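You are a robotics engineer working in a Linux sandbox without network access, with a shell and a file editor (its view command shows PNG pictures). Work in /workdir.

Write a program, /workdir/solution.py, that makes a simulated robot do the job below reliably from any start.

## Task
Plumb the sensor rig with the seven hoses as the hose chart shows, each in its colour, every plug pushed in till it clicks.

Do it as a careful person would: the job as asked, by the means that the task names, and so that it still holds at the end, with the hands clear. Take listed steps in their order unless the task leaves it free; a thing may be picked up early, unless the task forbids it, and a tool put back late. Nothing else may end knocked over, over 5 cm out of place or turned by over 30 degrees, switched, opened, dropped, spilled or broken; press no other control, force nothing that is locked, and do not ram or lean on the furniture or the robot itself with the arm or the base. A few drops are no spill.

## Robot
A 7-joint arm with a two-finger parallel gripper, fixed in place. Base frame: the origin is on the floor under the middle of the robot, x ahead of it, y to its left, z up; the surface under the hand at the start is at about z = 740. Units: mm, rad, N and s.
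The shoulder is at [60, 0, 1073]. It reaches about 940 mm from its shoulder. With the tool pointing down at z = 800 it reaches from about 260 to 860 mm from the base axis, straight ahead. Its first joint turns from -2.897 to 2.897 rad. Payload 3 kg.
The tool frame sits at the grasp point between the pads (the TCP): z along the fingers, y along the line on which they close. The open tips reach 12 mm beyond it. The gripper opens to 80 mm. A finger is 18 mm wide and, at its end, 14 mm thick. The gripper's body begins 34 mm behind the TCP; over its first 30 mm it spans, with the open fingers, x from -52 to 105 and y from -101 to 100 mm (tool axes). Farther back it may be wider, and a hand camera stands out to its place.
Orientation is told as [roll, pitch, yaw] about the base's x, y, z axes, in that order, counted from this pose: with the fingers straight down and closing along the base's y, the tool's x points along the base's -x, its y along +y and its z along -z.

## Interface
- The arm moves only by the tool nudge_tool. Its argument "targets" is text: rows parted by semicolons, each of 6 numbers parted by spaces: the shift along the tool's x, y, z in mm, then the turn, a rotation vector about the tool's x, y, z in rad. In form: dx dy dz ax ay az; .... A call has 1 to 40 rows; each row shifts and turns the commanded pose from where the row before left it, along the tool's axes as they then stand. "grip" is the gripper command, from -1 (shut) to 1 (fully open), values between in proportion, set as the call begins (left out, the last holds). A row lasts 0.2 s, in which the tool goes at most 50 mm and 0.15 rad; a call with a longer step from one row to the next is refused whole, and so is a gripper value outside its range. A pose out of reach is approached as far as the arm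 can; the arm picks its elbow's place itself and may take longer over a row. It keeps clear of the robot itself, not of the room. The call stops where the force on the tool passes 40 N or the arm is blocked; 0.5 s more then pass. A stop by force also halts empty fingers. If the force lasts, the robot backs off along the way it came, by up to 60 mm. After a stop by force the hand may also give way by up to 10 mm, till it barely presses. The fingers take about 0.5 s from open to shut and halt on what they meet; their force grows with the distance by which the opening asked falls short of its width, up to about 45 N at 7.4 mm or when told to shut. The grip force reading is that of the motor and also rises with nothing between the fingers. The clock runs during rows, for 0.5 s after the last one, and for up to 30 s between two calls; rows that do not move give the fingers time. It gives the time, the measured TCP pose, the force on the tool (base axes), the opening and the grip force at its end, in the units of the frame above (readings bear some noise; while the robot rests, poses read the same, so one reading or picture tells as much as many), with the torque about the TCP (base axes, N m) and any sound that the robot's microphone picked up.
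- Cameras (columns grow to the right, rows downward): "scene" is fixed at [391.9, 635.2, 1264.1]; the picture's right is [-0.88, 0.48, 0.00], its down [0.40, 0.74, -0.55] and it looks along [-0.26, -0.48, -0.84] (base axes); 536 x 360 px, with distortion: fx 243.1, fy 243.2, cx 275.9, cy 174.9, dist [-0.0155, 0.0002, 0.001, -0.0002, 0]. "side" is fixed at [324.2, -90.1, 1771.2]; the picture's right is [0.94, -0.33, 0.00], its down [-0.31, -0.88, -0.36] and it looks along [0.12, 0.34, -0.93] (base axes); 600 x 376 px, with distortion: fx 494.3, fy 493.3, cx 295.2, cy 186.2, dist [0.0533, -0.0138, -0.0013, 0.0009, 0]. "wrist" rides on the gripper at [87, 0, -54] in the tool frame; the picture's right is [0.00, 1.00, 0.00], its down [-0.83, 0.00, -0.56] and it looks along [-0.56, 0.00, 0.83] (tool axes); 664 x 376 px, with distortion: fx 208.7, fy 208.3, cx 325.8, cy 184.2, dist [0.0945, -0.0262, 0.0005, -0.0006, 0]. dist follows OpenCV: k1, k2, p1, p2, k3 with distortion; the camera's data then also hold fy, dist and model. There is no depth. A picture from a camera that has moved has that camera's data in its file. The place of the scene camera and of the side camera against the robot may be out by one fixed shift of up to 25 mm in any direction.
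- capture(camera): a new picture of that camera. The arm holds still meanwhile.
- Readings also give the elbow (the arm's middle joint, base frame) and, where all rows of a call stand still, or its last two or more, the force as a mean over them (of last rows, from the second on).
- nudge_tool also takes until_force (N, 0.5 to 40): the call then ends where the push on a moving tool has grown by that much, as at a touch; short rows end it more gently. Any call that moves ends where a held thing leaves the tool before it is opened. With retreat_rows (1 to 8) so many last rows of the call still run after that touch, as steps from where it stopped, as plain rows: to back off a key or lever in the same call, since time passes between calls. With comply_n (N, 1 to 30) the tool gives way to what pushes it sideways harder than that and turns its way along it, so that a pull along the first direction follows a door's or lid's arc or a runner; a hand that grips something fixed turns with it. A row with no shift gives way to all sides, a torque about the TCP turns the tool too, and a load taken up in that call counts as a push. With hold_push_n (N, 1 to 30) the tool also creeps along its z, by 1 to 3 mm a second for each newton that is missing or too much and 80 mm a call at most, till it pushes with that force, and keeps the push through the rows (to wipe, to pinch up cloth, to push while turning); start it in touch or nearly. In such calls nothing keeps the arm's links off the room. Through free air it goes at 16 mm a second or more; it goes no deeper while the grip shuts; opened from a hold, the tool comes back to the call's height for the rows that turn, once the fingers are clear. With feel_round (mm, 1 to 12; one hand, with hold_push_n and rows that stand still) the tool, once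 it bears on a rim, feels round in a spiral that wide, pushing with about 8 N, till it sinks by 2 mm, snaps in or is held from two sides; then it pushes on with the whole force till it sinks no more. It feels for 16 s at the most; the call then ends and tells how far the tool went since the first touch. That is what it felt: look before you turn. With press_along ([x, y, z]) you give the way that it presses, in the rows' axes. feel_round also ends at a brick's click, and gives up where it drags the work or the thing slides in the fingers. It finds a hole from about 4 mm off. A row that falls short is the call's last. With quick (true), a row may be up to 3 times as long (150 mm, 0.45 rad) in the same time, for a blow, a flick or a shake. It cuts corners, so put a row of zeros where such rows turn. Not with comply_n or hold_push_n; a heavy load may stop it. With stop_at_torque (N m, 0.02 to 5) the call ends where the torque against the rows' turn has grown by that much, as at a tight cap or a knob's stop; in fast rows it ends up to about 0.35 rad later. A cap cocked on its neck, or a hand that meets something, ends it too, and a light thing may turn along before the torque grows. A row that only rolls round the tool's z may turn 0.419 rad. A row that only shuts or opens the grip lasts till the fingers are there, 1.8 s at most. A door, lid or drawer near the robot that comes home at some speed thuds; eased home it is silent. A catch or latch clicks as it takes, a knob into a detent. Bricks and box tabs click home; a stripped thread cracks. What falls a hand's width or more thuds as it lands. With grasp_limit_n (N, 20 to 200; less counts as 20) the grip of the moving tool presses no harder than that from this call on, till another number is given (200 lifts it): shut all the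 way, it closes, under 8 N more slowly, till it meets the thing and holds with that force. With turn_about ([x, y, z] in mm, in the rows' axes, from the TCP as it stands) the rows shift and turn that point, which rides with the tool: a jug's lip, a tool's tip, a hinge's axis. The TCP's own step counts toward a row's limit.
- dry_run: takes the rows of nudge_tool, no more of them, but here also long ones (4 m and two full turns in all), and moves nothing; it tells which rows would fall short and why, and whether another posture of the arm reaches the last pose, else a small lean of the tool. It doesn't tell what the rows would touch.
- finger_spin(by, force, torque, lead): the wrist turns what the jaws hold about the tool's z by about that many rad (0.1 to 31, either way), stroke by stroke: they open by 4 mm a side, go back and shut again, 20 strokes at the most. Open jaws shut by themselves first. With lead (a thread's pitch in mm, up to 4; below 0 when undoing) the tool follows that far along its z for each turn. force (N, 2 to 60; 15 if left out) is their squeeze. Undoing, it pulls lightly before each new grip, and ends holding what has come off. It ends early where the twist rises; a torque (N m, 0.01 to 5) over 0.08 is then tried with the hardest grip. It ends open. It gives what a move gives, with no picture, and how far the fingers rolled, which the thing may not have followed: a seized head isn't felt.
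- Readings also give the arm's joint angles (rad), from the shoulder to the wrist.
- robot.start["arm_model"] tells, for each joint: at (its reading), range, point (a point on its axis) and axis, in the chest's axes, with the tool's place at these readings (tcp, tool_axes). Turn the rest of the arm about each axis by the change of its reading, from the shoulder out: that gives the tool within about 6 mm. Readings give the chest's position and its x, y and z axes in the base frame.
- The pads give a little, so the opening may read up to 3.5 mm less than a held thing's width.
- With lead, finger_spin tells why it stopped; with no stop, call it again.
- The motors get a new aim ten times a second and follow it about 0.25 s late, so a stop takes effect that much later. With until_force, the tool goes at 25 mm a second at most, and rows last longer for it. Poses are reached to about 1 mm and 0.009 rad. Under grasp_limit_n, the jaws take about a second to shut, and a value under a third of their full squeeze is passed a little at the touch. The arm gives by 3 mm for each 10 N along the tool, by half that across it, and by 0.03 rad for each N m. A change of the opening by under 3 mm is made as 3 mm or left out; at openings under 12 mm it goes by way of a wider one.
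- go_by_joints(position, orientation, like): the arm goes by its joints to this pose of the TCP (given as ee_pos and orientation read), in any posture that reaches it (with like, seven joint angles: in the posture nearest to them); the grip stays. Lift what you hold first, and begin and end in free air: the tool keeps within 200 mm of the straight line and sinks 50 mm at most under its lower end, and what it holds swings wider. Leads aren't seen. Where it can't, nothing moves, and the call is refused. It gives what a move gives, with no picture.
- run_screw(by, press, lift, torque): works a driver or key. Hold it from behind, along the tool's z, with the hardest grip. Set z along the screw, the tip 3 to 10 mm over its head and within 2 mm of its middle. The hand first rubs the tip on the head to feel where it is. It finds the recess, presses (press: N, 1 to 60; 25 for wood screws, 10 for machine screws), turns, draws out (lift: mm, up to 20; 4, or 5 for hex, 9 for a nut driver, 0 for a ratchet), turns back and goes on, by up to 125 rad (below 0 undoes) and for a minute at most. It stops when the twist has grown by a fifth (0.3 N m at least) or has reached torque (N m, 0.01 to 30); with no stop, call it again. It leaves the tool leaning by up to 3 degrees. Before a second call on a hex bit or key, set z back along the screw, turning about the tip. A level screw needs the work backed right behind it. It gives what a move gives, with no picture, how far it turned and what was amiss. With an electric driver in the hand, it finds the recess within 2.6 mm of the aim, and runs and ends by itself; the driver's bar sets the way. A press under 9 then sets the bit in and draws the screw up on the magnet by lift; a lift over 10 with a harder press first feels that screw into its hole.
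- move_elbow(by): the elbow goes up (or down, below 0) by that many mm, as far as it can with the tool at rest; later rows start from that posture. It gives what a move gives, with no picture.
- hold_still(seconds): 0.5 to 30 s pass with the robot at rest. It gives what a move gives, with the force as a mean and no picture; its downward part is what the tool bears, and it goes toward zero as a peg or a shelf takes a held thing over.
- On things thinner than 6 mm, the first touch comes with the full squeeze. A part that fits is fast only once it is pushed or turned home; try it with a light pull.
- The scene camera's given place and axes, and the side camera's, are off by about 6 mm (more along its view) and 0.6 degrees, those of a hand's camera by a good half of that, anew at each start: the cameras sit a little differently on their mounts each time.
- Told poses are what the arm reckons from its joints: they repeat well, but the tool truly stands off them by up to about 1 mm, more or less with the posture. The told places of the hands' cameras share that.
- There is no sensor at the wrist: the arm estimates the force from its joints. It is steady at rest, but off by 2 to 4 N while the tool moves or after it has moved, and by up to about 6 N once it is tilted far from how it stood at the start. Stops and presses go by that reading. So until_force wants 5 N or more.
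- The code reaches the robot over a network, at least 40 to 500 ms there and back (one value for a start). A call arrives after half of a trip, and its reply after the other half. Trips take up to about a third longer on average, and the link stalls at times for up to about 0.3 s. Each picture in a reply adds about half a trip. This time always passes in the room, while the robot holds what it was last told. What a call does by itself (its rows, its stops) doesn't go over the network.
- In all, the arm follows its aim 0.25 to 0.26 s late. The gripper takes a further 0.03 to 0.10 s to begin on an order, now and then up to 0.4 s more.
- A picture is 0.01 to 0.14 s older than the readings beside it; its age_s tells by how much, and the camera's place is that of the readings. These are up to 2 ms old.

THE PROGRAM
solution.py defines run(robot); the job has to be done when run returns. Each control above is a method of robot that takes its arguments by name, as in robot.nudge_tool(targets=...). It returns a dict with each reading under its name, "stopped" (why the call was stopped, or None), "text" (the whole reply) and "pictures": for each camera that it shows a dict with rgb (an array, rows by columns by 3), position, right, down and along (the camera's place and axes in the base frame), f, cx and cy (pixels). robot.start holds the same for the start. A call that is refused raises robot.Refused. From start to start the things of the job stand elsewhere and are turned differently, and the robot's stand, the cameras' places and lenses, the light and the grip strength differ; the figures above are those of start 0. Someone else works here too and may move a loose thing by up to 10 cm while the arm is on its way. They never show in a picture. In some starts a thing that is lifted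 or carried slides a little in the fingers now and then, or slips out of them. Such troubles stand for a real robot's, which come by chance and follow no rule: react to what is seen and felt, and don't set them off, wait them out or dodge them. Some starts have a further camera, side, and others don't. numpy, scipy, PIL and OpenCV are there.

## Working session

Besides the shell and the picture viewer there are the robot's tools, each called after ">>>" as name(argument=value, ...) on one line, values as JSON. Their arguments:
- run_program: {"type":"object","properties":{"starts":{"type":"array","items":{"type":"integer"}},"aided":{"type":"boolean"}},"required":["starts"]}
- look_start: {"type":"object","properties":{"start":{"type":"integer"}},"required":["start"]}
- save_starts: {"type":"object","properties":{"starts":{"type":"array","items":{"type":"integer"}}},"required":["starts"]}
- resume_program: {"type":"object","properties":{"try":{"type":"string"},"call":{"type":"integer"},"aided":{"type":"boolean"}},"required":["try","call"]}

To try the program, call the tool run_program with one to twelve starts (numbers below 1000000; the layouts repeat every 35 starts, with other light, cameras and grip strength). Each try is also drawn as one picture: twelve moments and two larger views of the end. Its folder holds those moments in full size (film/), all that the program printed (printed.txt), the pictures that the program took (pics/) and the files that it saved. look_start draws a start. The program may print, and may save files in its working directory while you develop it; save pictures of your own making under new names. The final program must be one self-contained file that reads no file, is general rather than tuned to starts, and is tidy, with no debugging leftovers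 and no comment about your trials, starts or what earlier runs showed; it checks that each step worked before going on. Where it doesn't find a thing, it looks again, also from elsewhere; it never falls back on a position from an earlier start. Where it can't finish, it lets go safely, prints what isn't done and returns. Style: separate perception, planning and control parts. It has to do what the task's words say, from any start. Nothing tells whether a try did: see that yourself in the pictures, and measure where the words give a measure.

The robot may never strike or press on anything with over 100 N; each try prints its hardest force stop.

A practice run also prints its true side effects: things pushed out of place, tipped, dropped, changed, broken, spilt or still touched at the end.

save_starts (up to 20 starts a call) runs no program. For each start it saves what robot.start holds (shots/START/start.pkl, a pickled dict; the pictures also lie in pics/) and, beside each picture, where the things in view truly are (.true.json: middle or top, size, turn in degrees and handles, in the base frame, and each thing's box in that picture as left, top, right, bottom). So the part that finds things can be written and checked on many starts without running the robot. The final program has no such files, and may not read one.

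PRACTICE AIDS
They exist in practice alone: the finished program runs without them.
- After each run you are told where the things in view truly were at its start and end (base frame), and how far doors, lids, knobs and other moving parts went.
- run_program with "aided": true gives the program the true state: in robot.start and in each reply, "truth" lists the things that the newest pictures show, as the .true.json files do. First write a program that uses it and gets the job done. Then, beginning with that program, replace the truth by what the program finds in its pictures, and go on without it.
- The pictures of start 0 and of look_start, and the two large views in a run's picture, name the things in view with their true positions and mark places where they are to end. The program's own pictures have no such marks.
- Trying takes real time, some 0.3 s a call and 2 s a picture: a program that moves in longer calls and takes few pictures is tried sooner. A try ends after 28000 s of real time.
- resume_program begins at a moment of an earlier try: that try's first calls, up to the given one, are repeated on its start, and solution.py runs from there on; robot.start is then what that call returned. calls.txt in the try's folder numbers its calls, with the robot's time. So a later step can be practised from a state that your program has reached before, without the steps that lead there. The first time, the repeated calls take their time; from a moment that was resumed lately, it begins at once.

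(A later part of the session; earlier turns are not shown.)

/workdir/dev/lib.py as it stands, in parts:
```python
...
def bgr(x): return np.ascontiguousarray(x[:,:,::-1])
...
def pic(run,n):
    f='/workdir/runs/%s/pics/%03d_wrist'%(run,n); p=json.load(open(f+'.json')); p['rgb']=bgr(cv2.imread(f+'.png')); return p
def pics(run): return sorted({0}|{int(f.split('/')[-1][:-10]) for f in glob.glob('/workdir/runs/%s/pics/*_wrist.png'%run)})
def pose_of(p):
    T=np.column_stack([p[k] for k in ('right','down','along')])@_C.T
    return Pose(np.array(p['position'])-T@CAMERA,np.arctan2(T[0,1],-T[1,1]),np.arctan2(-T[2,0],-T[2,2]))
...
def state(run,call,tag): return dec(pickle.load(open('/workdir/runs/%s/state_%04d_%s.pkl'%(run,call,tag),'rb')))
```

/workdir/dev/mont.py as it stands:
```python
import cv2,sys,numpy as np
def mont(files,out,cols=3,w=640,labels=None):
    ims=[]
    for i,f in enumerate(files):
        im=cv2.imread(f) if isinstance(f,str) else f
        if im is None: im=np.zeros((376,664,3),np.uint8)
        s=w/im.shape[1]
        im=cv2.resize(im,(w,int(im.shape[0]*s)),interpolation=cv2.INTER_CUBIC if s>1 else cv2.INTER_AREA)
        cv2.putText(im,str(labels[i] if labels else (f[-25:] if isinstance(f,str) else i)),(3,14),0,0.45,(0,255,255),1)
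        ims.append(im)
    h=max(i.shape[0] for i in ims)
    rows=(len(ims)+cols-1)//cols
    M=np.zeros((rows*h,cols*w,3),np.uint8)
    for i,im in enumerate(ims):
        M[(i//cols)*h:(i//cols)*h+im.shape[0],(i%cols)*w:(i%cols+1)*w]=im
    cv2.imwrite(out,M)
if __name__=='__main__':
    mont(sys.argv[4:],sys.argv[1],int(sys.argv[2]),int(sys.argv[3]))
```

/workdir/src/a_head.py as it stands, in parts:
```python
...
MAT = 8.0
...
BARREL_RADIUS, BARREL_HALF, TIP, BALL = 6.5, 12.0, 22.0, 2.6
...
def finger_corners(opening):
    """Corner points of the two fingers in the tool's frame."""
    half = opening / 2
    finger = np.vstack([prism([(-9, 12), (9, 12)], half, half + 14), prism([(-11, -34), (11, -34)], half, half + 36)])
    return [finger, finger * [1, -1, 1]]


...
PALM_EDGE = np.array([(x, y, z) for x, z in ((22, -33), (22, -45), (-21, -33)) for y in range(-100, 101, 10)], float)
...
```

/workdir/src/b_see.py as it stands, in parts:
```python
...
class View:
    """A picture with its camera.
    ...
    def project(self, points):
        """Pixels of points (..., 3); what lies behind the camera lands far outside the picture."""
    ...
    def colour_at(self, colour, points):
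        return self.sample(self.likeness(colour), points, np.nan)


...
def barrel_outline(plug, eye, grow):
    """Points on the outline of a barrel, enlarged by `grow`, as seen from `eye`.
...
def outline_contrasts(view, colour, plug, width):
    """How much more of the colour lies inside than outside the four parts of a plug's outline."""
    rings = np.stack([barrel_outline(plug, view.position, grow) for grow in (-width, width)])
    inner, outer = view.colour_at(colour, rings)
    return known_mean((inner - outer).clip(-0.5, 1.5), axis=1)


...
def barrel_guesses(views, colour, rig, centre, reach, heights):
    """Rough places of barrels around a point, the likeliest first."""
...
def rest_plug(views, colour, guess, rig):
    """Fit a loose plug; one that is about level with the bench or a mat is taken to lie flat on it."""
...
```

```bash
cd /workdir; cat src/e_job.py
```

```text
CLOSE_LOOKS = ((-20, -40), (70, 40))
WIDE_LOOKS = ((-70, -40), (40, 50), (150, -40))
HOLE_SEARCH = ((0, 0), (0, 1.8), (0, -1.8), (-2, 0), (2, 0), (0, 3.6), (0, -3.6))
SWINGS = (4.5, -9.5, 13.5, -17.5)


class Plumber:
    """Carries out the job, one plug at a time."""

    def __init__(self, robot):
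        self.arm = Arm(robot)
        self.eye = Eye(self.arm)
        self.rig = None
        self.mats = None
        self.seated = set()
        self.lying = {colour: [] for colour, _ in CHART}
        self.tried = []
        self.expected = {}
        self.hose = ""
        self.holding = None
        self.taken = None

    @property
    def anchor(self):
        """The place of the port that already holds one end of the hose in work."""
        return next((self.rig.port(name) for name in self.hose if name in self.seated), None)

    # ---- finding things ----

    def locate_rig(self):
        """Find the rig roughly, then measure it and the camera's mounting from all round."""
        score, rig = max((find_rig(View(picture)) for picture in self.arm.robot.start["pictures"].values()),
                         key=lambda found: found[0])
        for bearing in deg([0, 45, -45, 20, -20]):
            if score > 8:
                break
            score, rig = find_rig(self.eye.look_from(viewing(560 * level(bearing) + UP * BENCH_Z, bearing + np.pi, deg(-20), 420)))
        if rig is None:
            raise Trouble("the rig was not found")
        middle = rig.to_base((20, -65, 55))
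        self.arm.grip(OPENING)
        views = [self.eye.look_from(*[viewing(middle, rig.yaw + deg(heading + offset), deg(tilt), distance)
                                      for offset in (0, 20, -20, 45, -45)])
                 for heading, tilt, distance in ((100, -30, 270), (180, -10, 230), (265, 10, 260), (265, -35, 230))]
        self.rig, self.eye.error, agreeing = fit_rig(views, rig, self.eye.error, free_camera=True)
        if agreeing < 20:
            raise Trouble("the rig's ports were not made out")
        self.eye.gains = colour_gains(views, self.rig)

    def survey(self):
        """Look for the hoses on both sides of the rig."""
        for side, colours in ((200, ("red", "yellow", "blue", "green")), (-320, ("white",))):
            self.scan(self.rig.to_base((0, side, MAT)), colours, 230)
        self.mats = Mats(self.rig, self.loose())

    def scan(self, centre, colours, reach, turn=0.0, on_rig=False):
        """Renew what is known about the loose plugs around a point; gives the views."""
        views = self.eye.look_over(centre, WIDE_LOOKS if reach > 150 else CLOSE_LOOKS, turn)
        for colour in colours:
            found = loose_plugs(views, colour, self.rig, centre, reach, on_rig)
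            elsewhere = [plug for plug in self.lying[colour] if np.abs(plug.centre - centre)[:2].max() > reach
                         and all(np.linalg.norm(plug.centre - other.centre) > 12 for other in found)]
            self.lying[colour] = found + elsewhere
        return views

    def loose(self, but=()):
        return [plug for plugs in self.lying.values() for plug in plugs if not any(plug is other for other in but)]

    def obstacles(self, but=()):
        return Obstacles(self.rig, self.seated, self.loose(but), self.mats)

    def hose_ends(self, colour, plug):
        """The known plugs of the hose that a plug belongs to."""
        return [other for other in self.lying[colour]
                if colour != "white" or np.linalg.norm(other.centre - plug.centre) < 45]

    def cost_of_starting(self, colour, plug):
        """How hard it is to take a new hose by this plug and to lay out its other end."""
        grasps = plan_grasps(plug, self.obstacles(but=[plug]))
        ends = self.hose_ends(colour, plug)
        laying = plan_lay_out(self.rig, self.hose, plug, self.mats, self.obstacles(ends), self.loose(ends))[0]
        failures = sum(np.linalg.norm(plug.centre - place) < 15 for place in self.tried)
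        return (grasps[0][0] if grasps else 500) + laying + 150 * failures + 0.03 * np.linalg.norm(plug.centre[:2])

    def choose_plug(self, colour):
        """The known plug to take next: the free end of the hose in work, or one of a new hose."""
        plugs, anchor = self.lying[colour], self.anchor
        expected = self.expected.get(self.hose, anchor)
        supplied = [plug for plug in plugs if has_twin(plug, plugs, self.rig)]
        if expected is None:
            return min(supplied or plugs, key=lambda plug: self.cost_of_starting(colour, plug), default=None)
        if colour == "white" and anchor is not None:
            plugs = [plug for plug in plugs if not has_twin(plug, plugs, self.rig)]
        if anchor is not None:
            plugs = [plug for plug in plugs if np.linalg.norm(plug.centre - anchor) < 340]
        return min(plugs, default=None, key=lambda plug: np.linalg.norm(plug.centre - expected)
                   + 150 * sum(np.linalg.norm(plug.centre - place) < 15 for place in self.tried))

    def find_plug(self, colour):
        """Look for the next plug where it should be, then farther round; gives it with the views of it."""
        first = self.expected.get(self.hose)
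        if first is None and self.choose_plug(colour):
            first = self.choose_plug(colour).centre
        places = [(first, 130, 0.0, False)] if first is not None else []
        places += [(self.rig.to_base((x, y, MAT)), 200, deg(turn), abs(y + 60) < 100)
                   for turn in (0, 70) for x, y in ((20, -60), (0, -340), (0, 230))]
        for centre, reach, turn, on_rig in places:
            views = self.scan(centre, [colour], reach, turn, on_rig)
            plug = self.choose_plug(colour)
            if plug and np.abs(plug.centre - centre)[:2].max() < reach + 20:
                return plug, views
        raise Trouble("no loose %s plug was found" % colour)

    def empty_ports(self):
        return [name for name in PORTS if name not in self.seated]

    def track_rig(self, views):
        """Follow the rig if the views show that it has been shifted; tells whether it was."""
        empty = self.empty_ports()
        rig, _, agreeing = fit_rig(views, self.rig, self.eye.error, False, empty)
        if agreeing < 2 and len(empty) > 3:
            score, guess = find_rig(views[0])
            if score > 7:
                guess.origin[2] = self.rig.origin[2]
                rig, _, agreeing = fit_rig(views, guess, self.eye.error, False, empty)
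                agreeing -= 2
        shift = np.linalg.norm([rig.port(name) - self.rig.port(name) for name in PORTS], axis=1).max()
        if agreeing < 2 or shift < 4:
            return False
        self.rig = rig
        return True

    def inspect(self):
        """Look over the rig: a port whose hole shows holds no plug. After a pop, look till one is found."""
        for turn in deg([0, 70, -70]):
            views = self.eye.look_over(self.rig.to_base((20, -65, 55)), WIDE_LOOKS, turn)
            self.track_rig(views)
            emptied = {name for name in self.seated
                       if any(match_port(view, self.rig.port(name), 4.0)[0] > 0.89 for view in views)}
            self.seated -= emptied
            if emptied or not self.arm.popped:
                break
        self.arm.popped = False

    # ---- handling a plug ----

    def plan_grasp(self, plug, obstacles):
        for _, pose, hold in plan_grasps(plug, obstacles)[:12]:
            if self.arm.reaches(*self.arm.over(pose), pose):
                return pose, hold
        raise Trouble("the plug cannot be reached")

    def approach(self, colour, plug, views):
        """Come to hover over a plug, measuring it from its side and from above; gives (plug, grasp, hold)."""
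        arm, obstacles = self.arm, self.obstacles(but=[plug])
        for _ in range(3):
            pose, hold = self.plan_grasp(plug, obstacles)
            aside = next((look for look in side_looks(pose, obstacles) if arm.reaches(*arm.over(look), look)),
                         pose.shifted(UP * 110))
            arm.move(*arm.over(aside), aside, grip=OPENING / 40 - 1, grasp_limit_n=200)
            arm.raise_elbow()
            beside = self.eye.look()
            arm.move(pose.at_height(aside.position[2]), pose.shifted(UP * 38 - 6 * level(pose.heading)), speed=100)
            above = self.eye.look()
            seen = measure_plug([beside, above], views, colour, plug, self.rig)
            if outline_match([above], colour, seen, 1.2) < 0.35:
                raise Trouble("the plug is no longer where it was")
            turned = abs(wrap(heading_of(seen.axis) - heading_of(plug.axis)))
            if np.linalg.norm(seen.centre - plug.centre) < 10 and turned < deg(16):
                return (seen, *grasp(seen, hold.lean, wrap(pose.heading - heading_of(plug.axis))))
            plug = seen
        raise Trouble("the plug was not made out")

    def pick(self, colour, known, views):
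        """Take a lying plug by its barrel; gives the plug as it lay."""
        arm = self.arm
        self.tried.append(known.centre)
        plug, pose, hold = self.approach(colour, known, views)
        self.lying[colour] = [other for other in self.lying[colour] if other is not known]
        self.expected[self.hose] = plug.centre
        arm.move(pose.shifted(UP * 30), pose.shifted(UP * 8), speed=50)
        lowest = pose.shifted(UP * (-6 if plug.axis[2] == 0 else -0.5))
        if arm.feel(lowest, speed=12) and arm.pose.position[2] > pose.position[2] + 3:
            arm.feel(lowest, speed=12)
        arm.shift(UP * 1.0)
        for tries_left in (2, 1, 0):
            arm.grip(0)
            if not 10 < arm.width < 13.5:
                arm.grip(OPENING)
                raise Trouble("the grasp missed the barrel")
            score, seen = fit_held([self.eye.look()], hold)
            slide = (seen.centre - hold.centre) @ hold.axis if score > 0.15 else 0.0
            if not tries_left or not 2 < abs(slide) < 12:
                break
            arm.grip(OPENING)
            arm.shift(*[slide * unit(plug.axis * [1, 1, 0]) / 2] * 2)
        self.tried.pop()
        self.holding = hold
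        return plug

    def lift(self, *poses):
        """Raise a hose slowly, so that a snag shows before it pulls on the rig."""
        if self.arm.feel(*poses, speed=25, force=10) and self.arm.feel(poses[-1], speed=25, force=10):
            raise Trouble("the hose is snagged")

    def check_hold(self):
        if self.arm.width < 9:
            raise Trouble("the plug has slipped out")

    def lay_out(self, insertion, far_plug):
        """Lift the hose till it hangs, and lay its far plug down on the way to the port."""
        arm, end = self.arm, insertion.at_post.at_height(TRAVEL_Z - 15)
        inward = -far_plug.axis
        above = Pose(far_plug.centre - 30 * inward, heading_of(inward), deg(-30)).at_height(HANGING_Z)
        if near_wrist_stop(above):
            above = replace(above, heading=end.heading)
        lifted = arm.pose.at_height(HANGING_Z)
        self.lift(lifted)
        self.check_hold()
        sides = [self.rig.to_rig(pose.position)[1] for pose in (lifted, above)]
        crossing = [replace(pose, position=self.rig.to_base((-30, side, 0))).at_height(CROSSING_Z)
                    for pose, side in zip((lifted, above), np.clip(sides, -280, 180))]
        arm.move(*(crossing if sides[0] * sides[1] < 0 else []), above.shifted(UP * 20), speed=170)
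        self.expected[self.hose] = far_plug.centre
        arm.raise_elbow()
        arm.shift(rest=4)
        self.check_hold()
        landed = above.shifted(UP * -55 + 15 * inward)
        toppled = replace(above.shifted(UP * -125 + 100 * inward), tilt=0.0)
        arm.move(above, landed, toppled, end, speed=100)

    def carry(self, goal, anchor):
        """Swing the free plug round the plugged end of its hose, which trails behind the hand, to above a goal."""
        arm, here, end = self.arm, self.arm.pose, goal.at_height(TRAVEL_Z - 15)
        outset, target = ((pose.position - anchor) * [1, 1, 0] for pose in (here, end))
        turn = unwound(end) - arm.wound_heading
        swing = turn + wrap(heading_of(target) - heading_of(outset) - turn)
        first, last = (min(140, np.linalg.norm(way)) for way in (outset, target))
        way = [Pose(anchor + radius * level(heading_of(outset) + part * swing), here.heading + part * turn,
                    here.tilt + part * (end.tilt - here.tilt)).at_height(TRAVEL_Z + rise)
               for part, radius, rise in ((0.0, first, 10), (0.25, 80, 70), (0.5, 60, 90), (0.75, 70, 75), (1.0, last, 20))]
        self.lift(here.shifted(UP * 30 - 10 * unit(outset)), way[0])
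        self.check_hold()
        arm.move(*way[1:], end, speed=160)

    def set_down(self):
        """Lay the held plug on a handy spot and let go."""
        arm, hold, anchor = self.arm, self.holding, self.anchor
        place = plan_set_down(self.taken, anchor, self.mats, self.obstacles(), self.loose())
        pose = Pose.placing(hold.centre, place.centre, heading_of(place.axis), -np.clip(hold.lean, deg(-15), deg(40)))
        if anchor is None:
            self.lift(arm.pose.at_height(max(TRAVEL_Z + 60, arm.pose.position[2])))
            arm.move(pose.at_height(arm.pose.position[2]), speed=160)
        else:
            self.carry(pose, anchor)
        arm.raise_elbow()
        arm.move(pose.shifted(UP * 40), speed=100)
        arm.feel(pose.shifted(UP * -MAT), speed=20)
        arm.grip(OPENING)
        self.holding, self.expected[self.hose] = None, place.centre
        arm.withdraw()

    # ---- plugging in ----

    def plan_insertion(self, name, hose_from):
        for insertion in plan_insertions(self.rig.port(name), self.holding, hose_from, self.obstacles())[:25]:
            if self.arm.reaches(*self.arm.over(insertion.at_post), insertion.home):
                return insertion
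        raise Trouble("port %s cannot be reached" % name)

    def sight(self, name, facing):
        """Come down over a port, looking at it and at the held plug; gives the port's place."""
        arm, port, views = self.arm, self.rig.port(name), []
        for height in (45, 19):
            arm.move(Pose.placing(self.holding.ball, port + UP * height, *facing), speed=80)
            self.check_hold()
            views.append(self.eye.look())
        score, hold = fit_held(views, self.holding)
        if score > 0.15:
            self.holding = hold
        if not self.holding.sound:
            raise Trouble("the plug has slid in the fingers")
        sightings = [match_port(view, port, 6.0) for view in reversed(views)]
        return next((seen for score, seen in sightings if score > 0.7), port)

    def turn_upright(self, port, facing):
        """Press the slanted tip against the port's post till the plug hangs straight down."""
        arm, ahead = self.arm, level(facing[0])
        insertion = Insertion.into(port, self.holding, *facing)
        arm.move(insertion.at_post.shifted(UP * 14), speed=40)
        for back in (0, 5, 10):
            low = insertion.at_post.shifted(-back * ahead)
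            if not arm.feel(low, speed=10) or arm.pose.position[2] < low.position[2] + 1.5:
                break
            arm.move(low.at_height(arm.pose.position[2] + 5).shifted(-5 * ahead), speed=20)
        else:
            raise Trouble("there is no room beside the port")
        arm.shift(*[(insertion.turned.position + 1.2 * ahead - arm.aim) / 10] * 10, until_force=20)
        for _ in range(2):
            short = (insertion.turned.position - arm.pose.position) @ ahead
            if 0.4 < short < 4:
                arm.shift(short * ahead)
        past = (arm.pose.position - insertion.turned.position) @ ahead
        upright = self.holding.upright(facing[1])
        self.holding = upright.turned_to(upright.ball - arm.axes.T @ ahead * past)
        arm.shift(-2 * ahead, UP * 5, UP * 5)

    def touch(self, point, facing, above, below):
        """Lower the plug's tip onto a point; gives how far it sank below it, None if it met nothing."""
        arm, pose = self.arm, Pose.placing(self.holding.ball, point + UP * BALL, *facing)
        start = pose.shifted(UP * above)
        arm.move(arm.pose.at_height(max(start.position[2], arm.pose.position[2] + 2)), start, speed=25)
        arm.move(start)
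        if arm.feel(pose.shifted(UP * -below), speed=5, force=6):
            return pose.position[2] - arm.pose.position[2]
        return None

    def find_hole(self, port, facing):
        """Feel the top of the port's rim, then dab round its middle till the tip sinks into the hole."""
        ahead, left = level(facing[0]), level(facing[0] + np.pi / 2)
        rim = self.touch(port - 5.5 * ahead, facing, 5, 6)
        for forward, sideways in HOLE_SEARCH if rim is not None else ():
            depth = self.touch(port + forward * ahead + sideways * left - rim * UP, facing, 2.5, 6)
            if depth is None:
                break
            if depth > 0.9:
                return
        raise Trouble("the port's hole was not found")

    def swing(self, way):
        """With the tip in the hole and a light grip, shift the hand so that the plug turns between the pads."""
        arm = self.arm
        arm.shift(rest=1, grip=-1, grasp_limit_n=20)
        arm.shift(*[way / 10] * 10, until_force=22)
        arm.shift(-0.8 * unit(way), rest=1, grip=-1, grasp_limit_n=200)

    def push(self, port, heading, lowest):
        """Push the plug down, rocking it a little and easing any force across it; tells if it clicked."""
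        arm, leaning, eased = self.arm, np.zeros(3), np.zeros(3)
        arm.shift(*[UP * -1.4] * 4)
        for turn, angle in enumerate((0, 1, 1, 2.5, 2, 3.5, 2.5, 4, 0)):
            if arm.clicked or arm.pose.position[2] < lowest:
                break
            across = (arm.force - arm.force.clip(-2.5, 2.5)) * [1, 1, 0]
            ease = (eased + (0.1 * across).clip(-0.6, 0.6)).clip(-1.5, 1.5) - eased
            down = np.clip(0.3 * (24 + 0.7 * turn - arm.force[2]), 0, 3)
            wanted = deg(angle) * level(heading + turn * np.pi / 2)
            if not arm.rock(wanted - leaning, port, ease - UP * down):
                break
            leaning, eased = wanted, eased + ease
        return arm.clicked

    def push_home(self, port, facing):
        """Push the plug in; if it sticks, try it leaning more one way, then the other."""
        arm = self.arm
        lowest = Insertion.into(port, self.holding, *facing).home.position[2] - 6
        arm.clicked = False
        for way in SWINGS + (None,):
            if self.push(port, facing[0], lowest):
                return
            if way is None or arm.pose.position[2] < lowest:
                break
            arm.shift(*[UP * 0.15 * (arm.force[2] - 6)] * 2)
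            self.swing(way * level(facing[0]))
        raise Trouble("the plug did not click home")

    def insert(self, name, insertion):
        arm = self.arm
        self.check_hold()
        arm.raise_elbow()
        if self.track_rig([self.eye.look()]):
            insertion = self.plan_insertion(name, self.rig.port(name) - level(insertion.home.heading))
            arm.move(insertion.at_post.at_height(TRAVEL_Z - 15), speed=60)
        facing = insertion.home.heading, insertion.home.tilt
        try:
            port = self.sight(name, facing)
            self.turn_upright(port, facing)
            self.find_hole(port, facing)
            self.push_home(port, facing)
        except Trouble:
            arm.shift(*[UP * 3] * 6, until_force=12)
            raise
        self.seated.add(name)
        self.holding = None
        arm.shift(UP * 0.15 * arm.force[2], UP * 0.15 * arm.force[2])
        arm.grip(22)
        arm.withdraw()

    # ---- the job ----

    def plug_first_end(self):
        """With a new hose in hand, lay out its far end and plug in the held one."""
        _, name, far_plug = plan_lay_out(self.rig, self.hose, self.taken, self.mats, self.obstacles(), self.loose())
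        insertion = self.plan_insertion(name, far_plug.centre)
        self.lay_out(insertion, far_plug)
        self.insert(name, insertion)

    def plug_next(self, colour):
        """Plug in one more end of the hose in work."""
        anchor = self.anchor
        self.arm.raise_elbow()
        if self.arm.skew > 0.8:
            self.arm.unfold()
        plug = self.taken = self.pick(colour, *self.find_plug(colour))
        if anchor is None:
            ends = self.hose_ends(colour, plug)
            self.lying[colour] = [other for other in self.lying[colour] if not any(other is end for end in ends)]
        if self.holding.lean < LEAST_LEAN or abs(plug.axis[2]) > np.sin(deg(35)):
            self.set_down()
        elif anchor is None:
            self.plug_first_end()
        else:
            name = next(name for name in self.hose if name not in self.seated)
            insertion = self.plan_insertion(name, anchor)
            self.carry(insertion.at_post, anchor)
            self.insert(name, insertion)

    def let_go(self):
        """Lay down whatever is held, and raise the hand."""
        arm = self.arm
        try:
            if self.holding and arm.width > 5:
                self.set_down()
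        except Trouble as trouble:
            print("putting down:", trouble)
            arm.feel(arm.pose.at_height(min(arm.pose.position[2], TRAVEL_Z - 40)), speed=25)
        self.holding = None
        arm.grip(OPENING)
        arm.withdraw()

    def plumb(self, colour, ports):
        """Plug in both ends of a hose, with a few tries to spare."""
        self.hose, self.tried = ports, []
        doubtful = False
        for _ in range(8):
            try:
                if doubtful:
                    self.arm.unfold()
                if doubtful or self.arm.popped:
                    self.inspect()
                if self.seated.issuperset(ports):
                    return
                self.plug_next(colour)
                doubtful = False
            except Trouble as trouble:
                print("%s hose %s-%s: %s" % (colour, *ports, trouble))
                self.let_go()
                doubtful = True

    def work(self):
        self.locate_rig()
        self.survey()
        for _ in range(3):
            for colour, ports in CHART:
                self.plumb(colour, ports)
            self.inspect()
            if self.seated.issuperset(PORTS):
                break


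def run(robot):
    plumber = Plumber(robot)
    try:
        plumber.work()
    except (Trouble, robot.Refused) as trouble:
        print("giving up:", trouble)
        plumber.arm.grip(OPENING)
    for colour, ports in CHART:
        if not plumber.seated.issuperset(ports):
            print("not done: the %s hose from %s to %s" % (colour, *ports))
```

```bash
cd /workdir; cat src/x_log.py; cat /tmp/t9.py; cat /tmp/t12.py; cat dev/lib.py dev/ed.py dev/sm.py dev/crop.py
```

```text
# ---- development log ----
import functools, traceback, pickle, time as _t
_LOG=open('log.txt','w'); _S={'cap':900}
np.set_printoptions(precision=1,suppress=True,linewidth=220)
def L(*a):
    _LOG.write('%6.1f '%_S['p'].arm.reading['time_s']+' '.join(str(x) for x in a)+'\n'); _LOG.flush()
def _f(x):
    p=_S['p']; r=p.rig
    if isinstance(x,Plug): return 'Plug(%s h%.0f r%.0f s%.2f)'%(r.to_rig(x.centre).round().astype(int),np.degrees(wrap(heading_of(x.axis)-r.yaw))%360,np.degrees(np.arcsin(x.axis[2])),x.score)
    if isinstance(x,Pose): return 'Pose(%s h%.0f t%.0f)'%(r.to_rig(x.position).round().astype(int),np.degrees(x.heading-r.yaw)%360,np.degrees(x.tilt))
    if isinstance(x,Insertion): return 'Ins(%s)'%_f(x.at_post)
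    if isinstance(x,Hold): return 'Hold(%s %.0f)'%(x.centre,np.degrees(x.lean))
    if isinstance(x,(list,tuple)): return '['+' '.join(_f(y) for y in x)+']'
    if isinstance(x,(View,Plumber,Obstacles,Mats,Rig,Arm,Eye)): return '.'
    if isinstance(x,float): return '%.2f'%x
    return str(x)
def _q():
    a=_S['p'].arm; return 'q %s skew %.2f'%(np.array(a.reading['joint angles']),a.skew)
def _truth(point):
    T=[t for t in _S['p'].arm.reading.get('truth') or [] if 'plug' in t['name']]
    return min(T,key=lambda t:np.linalg.norm(t['centre']-point),default=None)
def _save(tag,a):
    p=_S['p']; enc=lambda x:(type(x).__name__,{k:enc(v) for k,v in vars(x).items()}) if isinstance(x,(Plug,Pose,Hold,Rig,Mats,Insertion)) else [enc(y) for y in x] if isinstance(x,list) else {k:enc(v) for k,v in x.items()} if isinstance(x,dict) else x
    st={k:enc(v) for k,v in vars(p).items() if k not in('arm','eye')}
    pickle.dump({'st':st,'error':p.eye.error,'gains':p.eye.gains,'aim':p.arm.aim,'args':enc(list(a))},open('state_%04d_%s.pkl'%(_S['n'],tag),'wb'))
def _wrap(owner,name,args=False,save=False):
    fn=owner[name] if isinstance(owner,dict) else getattr(owner,name)
    @functools.wraps(fn)
    def w(*a,**k):
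        if save: _save(name,a[1:]); L('>>',name,_f(a[1:]),'call',_S['n'],_q())
        try: r=fn(*a,**k)
        except Trouble as e: L(name,'TROUBLE',e,_f(_S['p'].arm.pose)); raise
        if not save: L(name,_f(a) if args else '','->',_f(r))
        return r
    if isinstance(owner,dict): owner[name]=w
    else: setattr(owner,name,w)
for n in ('loose_plugs','plan_set_down'): _wrap(globals(),n)
for n in ('pick','set_down'): _wrap(Plumber,n)
for n in ('insert','plug_next','lay_out','carry'): _wrap(Plumber,n,True,True)
_wrap(Arm,'unfold')
_in=Plumber.inspect
def _insp(s):
    b=set(s.seated); _in(s); L('inspect lost',b-s.seated,'pic',_S['k'])
Plumber.inspect=_insp
_fl=Arm.feel
def _feel(s,*a,**k):
    r=_fl(s,*a,**k)
    if r and k.get('force',0)>=9: L('   caught',_f(s.pose),'F',s.force)
    return r
Arm.feel=_feel
_fh=fit_held
def fit_held(views,hold):
    r=_fh(views,hold); d=r[1].centre-hold.centre; _S['view']=views[-1]
    _S['held']='slide %.1f y %.1f score %.2f'%(d@hold.axis,d[1],r[0])
    if len(views)==1: L('held',_S['held'],'pic',_S['k'],_hand())
    if not r[1].sound: L('unsound',_S['held'],'pic',_S['k'])
    return r
def _hand():
    pose=_S['p'].arm.pose; t=_truth(pose.position)
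    if not t or np.linalg.norm(t['centre']-pose.position)>40: return ''
    return 'hand %s lean %.0f'%(pose.to_tool(np.array(t['centre'])),t['tilt']*0+-np.degrees(pose.tilt)+abs(90-t['tilt']))
_mp=measure_plug
def measure_plug(close,distant,colour,guess,rig):
    r=_mp(close,distant,colour,guess,rig); t=_truth(r.centre); x=''
    if t and np.linalg.norm(t['centre']-r.centre)<20: x='true d %s rise %d'%(rig.axes.T@(t['centre']-r.centre),abs(90-t['tilt']))
    else: t=None
    L('measure',_f(r),x,'side %.2f'%outline_match(close[:1],colour,r,1.2),'pic',_S['k'])
    pickle.dump((_S['k'],len(distant),colour,guess.centre,guess.axis,rig.origin,rig.yaw,_S['p'].eye.error,_S['p'].eye.gains,t),open('measure_%03d.pkl'%_S['k'],'wb'))
    return r
_sight=Plumber.sight
def _sg(s,name,facing):
    r=_sight(s,name,facing); P=s.rig.port(name); sc,seen=match_port(_S['view'],P,6.); _S['P']=P; _S['B']=tool_axes(facing[0],0)*[1,-1,-1]; _S['t']=[]
    L('sight',_S['held'],'port %.2f'%sc,(seen-P)@_S['B'],'pic',_S['k']); return r
Plumber.sight=_sg
def _state():
    p=_S['p']; pose=p.arm.pose; t=_truth(pose.position); B=_S['B']; x='ball %s'%((pose.to_base(p.holding.ball)-_S['P'])@B)
    if t and np.linalg.norm(t['centre']-pose.position)<40: x+=' true %s hand %s tilt %s'%((t['centre']-_S['P'])@B,pose.to_tool(np.array(t['centre'])),t['tilt'])
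    return x+' F %s'%(p.arm.force@B)
_touch=Plumber.touch
def _tc(s,*a):
    r=_touch(s,*a); _S['t'].append('-' if r is None else '%.1f'%r); return r
Plumber.touch=_tc
def _after(name):
    fn=getattr(Plumber,name)
    def w(s,*a):
        _S['quiet']=[]
        try: r=fn(s,*a)
        except Trouble: L('  ',name,'failed',' '.join(_S['t']),_state()); _S['t']=[]; raise
        finally: q=_S['quiet']; _S['quiet']=None
        L('  ',name,_f(r),' '.join(_S['t']),_f(s.holding) if name=='turn_upright' else '',_state(),' '.join(q) if name=='push' else ''); _S['t']=[]; return r
    setattr(Plumber,name,w)
for n in ('turn_upright','find_hole','swing','push'): _after(n)
_cr=Plumber.track_rig
def _check(s,*a):
    o=s.rig; r=_cr(s,*a)
    if s.rig is not o: L('rig moved',s.rig.origin-o.origin,'%.2f'%np.degrees(s.rig.yaw-o.yaw))
    return r
Plumber.track_rig=_check
class _Cap(BaseException): pass
class _R:
    def __init__(s,r): s.r=r; s.start=r.start; s.Refused=r.Refused; _S.setdefault('n',0)
    def __getattr__(s,n):
        fn=getattr(s.r,n)
        def w(**k):
            r=fn(**k); _S['n']+=1; p=_S['p']
            if n=='dry_run' and 'every row is in reach' not in r: L('   dry no',r['text'][:200].replace('\n',' '))
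            if n=='move_elbow': x=_q(); p.arm.note(r); L('   elbow',x,'>',_q(),r['stopped'] or '')
            if n=='capture': _S['k']=_S.get('k',0)+1; L('   pic',_S['k'])
            if n=='nudge_tool':
                p.arm.reading=r
                if r['time_s']>_S['cap']: raise _Cap
                if _S.get('quiet') is not None: _S['quiet'].append('%.0f@%.0f'%(r['force'][2],r['ee_pos'][2]-_S['P'][2]))
                elif (r['stopped'] and 'as much as was asked' not in r['stopped']) or r.get('heard') or np.linalg.norm(r['force'])>12: L('     #%d'%_S['n'],_f(p.arm.pose) if p.rig else '','F',r['force'],r['grip_width'],r.get('heard',''),(r['stopped'] or '')[:110])
            return r
        return w
_init=Plumber.__init__
def _i(s,robot): _init(s,robot); _S['p']=s
Plumber.__init__=_i
_run=run
def run(robot):
    try: _run(_R(robot))
    except (Exception,_Cap): L(traceback.format_exc()); print(traceback.format_exc()[-100:])
    print('seated',''.join(sorted(_S['p'].seated)))
exec(open('/workdir/dev/lib.py').read())
def load(pat):
    out=[]
    for f in sorted(glob.glob('/workdir/runs/%s/measure_*.pkl'%pat)):
        run=f.split('/')[-2]; k,nd,colour,c,ax,o,yaw,err,g,t=pickle.load(open(f,'rb')); P=pics(run)
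        def V(j):
            p=pic(run,P[j]); return View(p,err,g,pose_of(p),finger_corners(OPENING)+[PALM_EDGE])
        out.append((run,k,colour,Plug(c,ax),Rig(o,yaw),[V(k-1),V(k)],t))
    return out
def refine(views,colour,plug,widths,n=12):
    def plug_at(v): return Plug(np.r_[v[:2],v[4]],level(v[2]/12)*np.cos(v[3]/12)+UP*np.sin(v[3]/12))
    v=np.r_[plug.centre[:2],12*heading_of(plug.axis),12*np.arcsin(plug.axis[2]),plug.centre[2]]
    def match(p,w):
        s=0
        for view in views:
            ray=unit(p.centre-view.position); side=unit(np.cross(p.axis,ray)); along=p.centre+np.outer(np.linspace(-10.5,10.5,n),p.axis)
            e=view.colour_at(colour,np.array([[along+sg*(6.5+g)*side for sg in(1,-1)] for g in(-w,w)]))
            s+=known_mean(e[0]-e[1],unknown=0.)+known_mean(outline_contrasts(view,colour,p,w)[2:],unknown=0.)*0.5
        return s
    for w in widths:
        v=minimize(lambda t:-match(plug_at(t),w),v,method='Nelder-Mead',options={'initial_simplex':v+np.vstack([np.zeros(5),np.eye(5)*max(w,0.8)]),'xatol':0.02,'fatol':0.0003}).x
    return plug_at(v)
if __name__=='__main__':
  D=load(sys.argv[1]); seen=0
  for run,k,colour,guess,rig,V,t in D:
    if run.endswith('26') and 30<k<66: continue
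    rough=rest_plug(V,colour,guess,rig); a=fit_plug(V,colour,rough); b=refine(V,colour,a,(1,0.5)); c=refine(V,colour,b,(0.3,))
    r=lambda p:'%5.1f z%.1f'%(np.degrees(np.arcsin(p.axis[2])),p.centre[2]-rig.origin[2])
    print(run[4:],k,colour,t and (abs(90-t['tilt']),round(t['centre'][2]-rig.origin[2],1)),r(a),'|',r(b),'|',r(c))
exec(open('/workdir/dev/lib.py').read())
run='025_start2'; s=state(run,192,'plug_next'); rig=s['st']['rig']; P=pics(run)
def V(j):
    p=pic(run,P[j]); return View(p,s['error'],s['gains'],pose_of(p),finger_corners(22)+[PALM_EDGE])
views=[V(36),V(37)]; c=s['st']['expected']['HV']; print(rig.to_rig(c))
for g in barrel_guesses(views,'white',rig,c,130,rig.origin[2]+BARREL_RADIUS+MAT*np.arange(2)):
    p=rest_plug(views,'white',g,rig); print(rig.to_rig(g.centre),'%.2f'%g.score,rig.to_rig(p.centre),'%.2f'%p.score,['%.2f'%hose_behind(views,'white',replace(p,axis=a)) for a in (p.axis,-p.axis)])
t=rig.to_base((-63,-363,15)); print([v.project(t[None]) for v in views])
import sys,pickle,glob,json,time; sys.path.insert(0,'/workdir/dev')
for f in ('a_head','b_see','c_plan','d_arm','e_job'): exec(open('/workdir/src/%s.py'%f).read())
from mont import mont
def bgr(x): return np.ascontiguousarray(x[:,:,::-1])
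_C=np.column_stack([[0,1,0],[-0.83,0,-0.56],[-0.56,0,0.83]]); _C=_C/np.linalg.norm(_C,axis=0)
def pic(run,n):
    f='/workdir/runs/%s/pics/%03d_wrist'%(run,n); p=json.load(open(f+'.json')); p['rgb']=bgr(cv2.imread(f+'.png')); return p
def pics(run): return sorted({0}|{int(f.split('/')[-1][:-10]) for f in glob.glob('/workdir/runs/%s/pics/*_wrist.png'%run)})
def pose_of(p):
    T=np.column_stack([p[k] for k in ('right','down','along')])@_C.T
    return Pose(np.array(p['position'])-T@CAMERA,np.arctan2(T[0,1],-T[1,1]),np.arctan2(-T[2,0],-T[2,2]))
def calib(run):
    V=[View(pic(run,n)) for n in pics(run)[1:5]]; rig=max((find_rig(v) for v in V[:2]),key=lambda f:f[0])[1]
    rig,e,n=fit_rig(V,rig,np.zeros(6),True); return rig,e,colour_gains(V,rig)
np.set_printoptions(precision=1,suppress=True,linewidth=200)
def dec(x):
    if isinstance(x,tuple) and len(x)==2 and isinstance(x[0],str) and isinstance(x[1],dict):
        o=object.__new__(globals()[x[0]]); o.__dict__.update({k:dec(v) for k,v in x[1].items()}); return o
    if isinstance(x,list): return [dec(y) for y in x]
    if isinstance(x,dict): return {k:dec(v) for k,v in x.items()}
    return x
def state(run,call,tag): return dec(pickle.load(open('/workdir/runs/%s/state_%04d_%s.pkl'%(run,call,tag),'rb')))
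def sub(f,*pairs):
    f='/workdir/src/'+f; s=open(f).read()
    for a,b in zip(pairs[::2],pairs[1::2]):
        assert a in s,(f,a)
        s=s.replace(a,b)
    open(f,'w').write(s)
def cut(f,start,end,new):
    f='/workdir/src/'+f; s=open(f).read(); a=s.index(start); b=s.index(end,a) if end else len(s)
    open(f,'w').write(s[:a]+new+s[b:])
import sys,re
# sm.py RUN [from to]: one line per insertion
run=sys.argv[1]; a,b=[float(x) for x in (sys.argv[2:]+['0','1e9'][len(sys.argv)-2:])]
out=[]; dry=0
for l in open('/workdir/runs/%s/log.txt'%run):
    m=re.match(r' *([\d.]+) +(.*)',l)
    if not m or not a<=float(m[1])<=b: continue
    t,x='%.0f'%float(m[1]),re.sub(r' +',' ',m[2]).replace('[ ','[').replace(' -> ',' ').strip(); w=x.split()[0]
    tilt=(re.findall(r'tilt (\d+)',x) or [''])[0]; tilt=tilt and ' t'+tilt
    if w in('pic','loose_plugs','elbow','Traceback','unfold') or x.startswith(('>> lay','>> carry','>> plug_next','plug_next T','pick Plug','set_down None','inspect lost set()')): continue
    if w=='dry': dry+=1; continue
    if dry: out.append(' (dry%d)'%dry); dry=0
    if w=='measure': out.append('\n%s %s%s'%(t,re.sub(r'measure Plug\((.*) s[\d.-]+\).*',r'\1',x).replace(' r0','').replace(' r-0',''),''.join('(%s)'%r for r in re.findall(r'rise (\d+)',x) if int(r)>1)))
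    elif w=='held': out.append(' '+re.sub(r'held slide (\S+) y \S+ score (\S+) .*',r'p\1',x))
    elif x.startswith('>> insert'): out.append(' >%s'%re.sub(r'>> insert \[(\w).*\] (h\d+ t-?\d+).*call (\d+).*',r'\1 \2 #\3',x))
    elif w=='sight': out.append(' |%s'%re.sub(r'sight slide (\S+) y \S+ score (\S+) port (\S+) .*pic (\d+)',lambda m:'s%s/%s%s k%s'%(m[1],m[2],'' if float(m[3])>.7 else ' p'+m[3],m[4]),x))
    elif w=='turn_upright': out.append(' u'+tilt.strip())
    elif w=='find_hole': out.append(' f%s'%re.sub(r'find_hole (?:None )?(.*) ball.*',r'\1',x))
    elif w=='swing': out.append(' ~'+tilt.strip())
    elif w=='push': out.append(' %s%d%s'%('OK' if 'True' in x else 'NO',x.count('@'),tilt if 'False' in x else ''))
    else: out.append('\n   %s %s'%(t,x[:125]))
print(run+''.join(out))
import os
if os.path.exists('/workdir/view/a.png'): os.remove('/workdir/view/a.png')
import sys,cv2,numpy as np,glob
# crop.py run x0 y0 x1 y1 scale cols n n n
run=sys.argv[1]; x0,y0,x1,y1=map(int,sys.argv[2:6]); sc=float(sys.argv[6]); cols=int(sys.argv[7]); T=[]
for n in sys.argv[8:]:
    r=run
    if ':' in n: r,n=n.split(':')
    F=sorted(glob.glob('/workdir/runs/%s/pics/*_wrist.png'%r),key=lambda f:int(f.split('/')[-1][:-10])); f=F[int(n)-(not F[0].endswith('/000_wrist.png'))]
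    t=cv2.resize(cv2.imread(f)[y0:y1,x0:x1],None,fx=sc,fy=sc,interpolation=cv2.INTER_CUBIC); cv2.putText(t,n,(2,12),0,0.45,(0,255,255)); T.append(t)
while len(T)%cols: T.append(T[0]*0)
cv2.imwrite('/workdir/view/a.png',np.vstack([np.hstack(T[i:i+cols]) for i in range(0,len(T),cols)]))
```

```bash
cd /workdir; ls runs | tail -30; for r in runs/025_*; do python3 dev/sm.py $(basename $r) | cut -c1-200 | head -40; done
```

```text
015_start0
015_start12
015_start19
015_start5
016_start0
016_start10
016_start12
016_start19
016_start5
017_start12
018_start12
019_start1
019_start10
019_start19
019_start2
019_start22
019_start26
019_start29
019_start3
019_start32
019_start4
019_start6
019_start7
020_start10
021_start10
022_start10
023_start10
024_start10
025_start2
025_start26
025_start2
70 [16 -297 16] h94 r-8 p-2.7 p0.4 >G h144 t20 #60
   104 rig moved [0. -3.9 0. ] 0.13 |s2.5/0.27 k19 ut6 f-0.7 2.2 NO10 t19
   142 #88 Pose([106 -132 88] h143 t21) F [7.4, 3.7, 15.0] 11.3 ~t5 OK3
176 [68 -374 14] h254 p-1.0 >F h134 t20 #118 |s-2.1/0.33 k27 ut2 f-0.1 2.3 OK7
258 [-71 -299 16] h93 p-0.4 >H h64 t15 #169 |s0.0/0.34 k35 ut1 f-0.4 2.3 OK4
354 [43 59 38] h173 r15
   357 #214 Pose([44 60 67] h193 t-15) F [0.3, -0.7, -1.1] 26.7 stopped in row 6: the force on the tool passed its limit at 40 N (th
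   357 pick TROUBLE stopped in row 6: the force on the tool passed its limit at 40 N (the readings are from after the stop); the com
417 [-63 -363 14] h237(2) p-1.3 >V h124 t20 #265
   440 rig moved [-0.1 3.9 0. ] -0.10 |s-2.8/0.40 k59 ut4 f-0.3 2.1 OK6
498 [93 180 17] h270 p-0.7 >A h84 t20 #316 |s-2.1/0.65 p0.69 k67 u f-0.6 2.7 OK4
591 [-66 -354 13] h263 p-0.7 >4 h124 t20 #363 |s-1.9/0.67 k75 u f-0.5 1.6 OK6
670 [-89 182 14] h269 r6 p-0.6 >C h54 t20 #413 |s-1.3/0.64 k83 ut1 f0.3 1.4 OK8
770 [-73 -352 13] h245 r5 p0.4 >2 h54 t20 #463 |s-1.5/0.56 k91 ut12 f-0.3 0.3 2.1 NO10 t15 ~t14 NO10 t9 ~t13 NO10 t16 ~t1 OK1
025_start26
82 [3 -300 17] h77 r10 p2.3 p1.2 >G h141 t20 #59 |s0.8/0.47 k19 ut4 f-0.1 2.1 NO10 t18
   162 #85 Pose([104 -134 85] h141 t21) F [5.2, 1.4, 16.1] 11.6 ~t5 OK3
201 [86 -374 8] h262
   211 pick TROUBLE the grasp missed the barrel Pose([87 -369 24] h262 t-45)
254 [85 -373 8] h264
   264 pick TROUBLE the grasp missed the barrel Pose([86 -368 27] h264 t-45)
308 [84 -373 8] h264
   318 pick TROUBLE the grasp missed the barrel Pose([86 -369 28] h264 t-45)
359 [85 -373 8] h264
   370 pick TROUBLE the grasp missed the barrel Pose([87 -368 28] h264 t-45)
411 [86 -375 8] h264
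   420 #235 Pose([87 -370 28] h264 t-45) F [1.3, 0.0, 4.6] 0.0 stopped in row 1: the force on the tool passed its limit at 40 N (the
   421 pick TROUBLE the grasp missed the barrel Pose([85 -370 27] h264 t-45)
464 [84 -374 8] h264
   474 pick TROUBLE the grasp missed the barrel Pose([85 -370 28] h264 t-45)
518 [84 -374 9] h264
   527 #297 Pose([86 -369 28] h265 t-45) F [-0.4, 1.3, 4.1] 0.0 stopped in row 1: the force on the tool passed its limit at 40 N (th
   528 pick TROUBLE the grasp missed the barrel Pose([86 -369 28] h265 t-45)
561 [-83 -274 16] h75 p-1.3 >H h131 t25 #324 |s-1.4/0.36 k73 ut1 f-0.4 2.0 NO10 t4
   638 #351 Pose([102 -179 82] h131 t26) F [3.9, 0.2, 16.4] 11.9 ~t2 OK5
679 [20 -389 15] h246 p-1.1 >V h121 t20 #382 |s-0.3/0.41 k81 ut4 f0.4 1.2 OK5
764 [105 183 16] h249 p-1.0 >A h81 t20 #429 |s-0.4/0.69 k89 u f0.1 1.1 OK7
870 [-13 -362 16] h277 p-1.0 >4 h131 t20 #479 |s-0.1/0.60 k97
```

```bash
cd /workdir; python3 /tmp/t12.py; nproc; free -g | head -2
```

```text
[ -51.8 -336.    14.5]
[ -63.8 -366.8   14.5] 0.92 [ -62.3 -364.6   14.5] 0.08 ['0.02', '1.09']
[-106.  -412.4   14.5] 0.42 [-105.6 -407.2    6.5] -0.53 ['0.02', '0.48']
[-111.1 -334.5   14.5] 0.41 [-112.1 -330.6   14.5] -0.29 ['1.03', '0.50']
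[-107.8 -369.9   14.5] 0.41 [-107.5 -370.1   14.5] -0.83 ['0.67', '0.65']
[array([[335.7, 208.5]]), array([[273.7, 141.4]])]
2
               total        used        free      shared  buff/cache   available
Mem:               3           0           3           0           0           3
```

```bash
cd /workdir; cat > /tmp/t13.py <<'E'
exec(open('/workdir/dev/lib.py').read())
run='025_start2'; s=state(run,192,'plug_next'); rig=s['st']['rig']; P=pics(run)
def V(j):
    p=pic(run,P[j]); return View(p,s['error'],s['gains'],pose_of(p),finger_corners(22)+[PALM_EDGE])
views=[V(36),V(37)]; c=s['st']['expected']['HV']
g=barrel_guesses(views,'white',rig,c,130,rig.origin[2]+BARREL_RADIUS+MAT*np.arange(2))[0]
p=rest_plug(views,'white',g,rig)
T=[]
for view in views:
    print(outline_contrasts(view,'white',p,1.2))
    for gr in(-3,-5.5,2.5): print(gr,view.colour_at('white',barrel_outline(p,view.position,gr)).round(1).tolist())
    u,v=view.project(p.centre[None])[0].astype(int)
    im=cv2.resize(bgr(view.rgb)[v-25:v+25,u-25:u+25],None,fx=8,fy=8,interpolation=cv2.INTER_CUBIC)
    for q in view.project(barrel_outline(p,view.position,0).reshape(-1,3)): cv2.circle(im,tuple(((q-[u-25,v-25]+0.5)*8).astype(int).tolist()),2,(0,0,255),-1)
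    T.append(im)
cv2.imwrite('/workdir/view/a.png',np.hstack(T))
E
python3 /tmp/t13.py
```

```text
[0.9 0.8 1.2 1. ]
-3 [[14.899999618530273, 14.899999618530273, 14.899999618530273, 14.800000190734863, 14.800000190734863, 14.800000190734863], [15.100000381469727, 15.100000381469727, 15.100000381469727, 15.100000381469727, 15.100000381469727, 15.100000381469727], [15.100000381469727, 15.199999809265137, 15.199999809265137, 15.0, 14.899999618530273, 14.899999618530273], [15.0, 15.0, 15.100000381469727, 15.199999809265137, 15.199999809265137, 15.199999809265137]]
-5.5 [[15.199999809265137, 15.199999809265137, 15.199999809265137, 15.100000381469727, 15.100000381469727, 15.100000381469727], [15.300000190734863, 15.300000190734863, 15.300000190734863, 15.300000190734863, 15.300000190734863, 15.199999809265137], [15.199999809265137, 15.199999809265137, 15.199999809265137, 15.199999809265137, 15.199999809265137, 15.100000381469727], [15.199999809265137, 15.199999809265137, 15.199999809265137, 15.300000190734863, 15.300000190734863, 15.300000190734863]]
2.5 [[13.600000381469727, 13.300000190734863, 13.199999809265137, 13.100000381469727, 13.300000190734863, 13.300000190734863], [13.899999618530273, 13.899999618530273, 13.800000190734863, 13.800000190734863, 13.800000190734863, 13.800000190734863], [13.600000381469727, 13.5, 13.5, 12.800000190734863, 12.899999618530273, 13.100000381469727], [13.600000381469727, 13.600000381469727, 13.5, 13.899999618530273, 13.899999618530273, 13.899999618530273]]
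[ 0.8  0.8 -0.2  0.7]
-3 [[15.300000190734863, 15.300000190734863, 15.300000190734863, 15.300000190734863, 15.300000190734863, 13.899999618530273], [15.199999809265137, 15.199999809265137, 15.100000381469727, 15.100000381469727, 15.100000381469727, 13.600000381469727], [13.699999809265137, 13.699999809265137, 13.800000190734863, 14.0, 13.899999618530273, 13.899999618530273], [15.399999618530273, 15.399999618530273, 15.399999618530273, 15.300000190734863, 15.300000190734863, 15.199999809265137]]
-5.5 [[15.5, 15.5, 15.5, 15.5, 15.5, 14.699999809265137], [15.5, 15.5, 15.5, 15.399999618530273, 15.399999618530273, 14.699999809265137], [15.399999618530273, 15.399999618530273, 15.399999618530273, 15.399999618530273, 15.399999618530273, 15.399999618530273], [15.5, 15.5, 15.5, 15.5, 15.5, 15.5]]
2.5 [[14.0, 14.0, 14.0, 14.0, 14.0, 13.899999618530273], [14.0, 13.699999809265137, 13.5, 13.5, 13.5, 13.399999618530273], [13.300000190734863, 13.300000190734863, 13.199999809265137, 13.699999809265137, 13.800000190734863, 13.800000190734863], [14.199999809265137, 14.199999809265137, 14.100000381469727, 14.199999809265137, 14.199999809265137, 14.199999809265137]]
```

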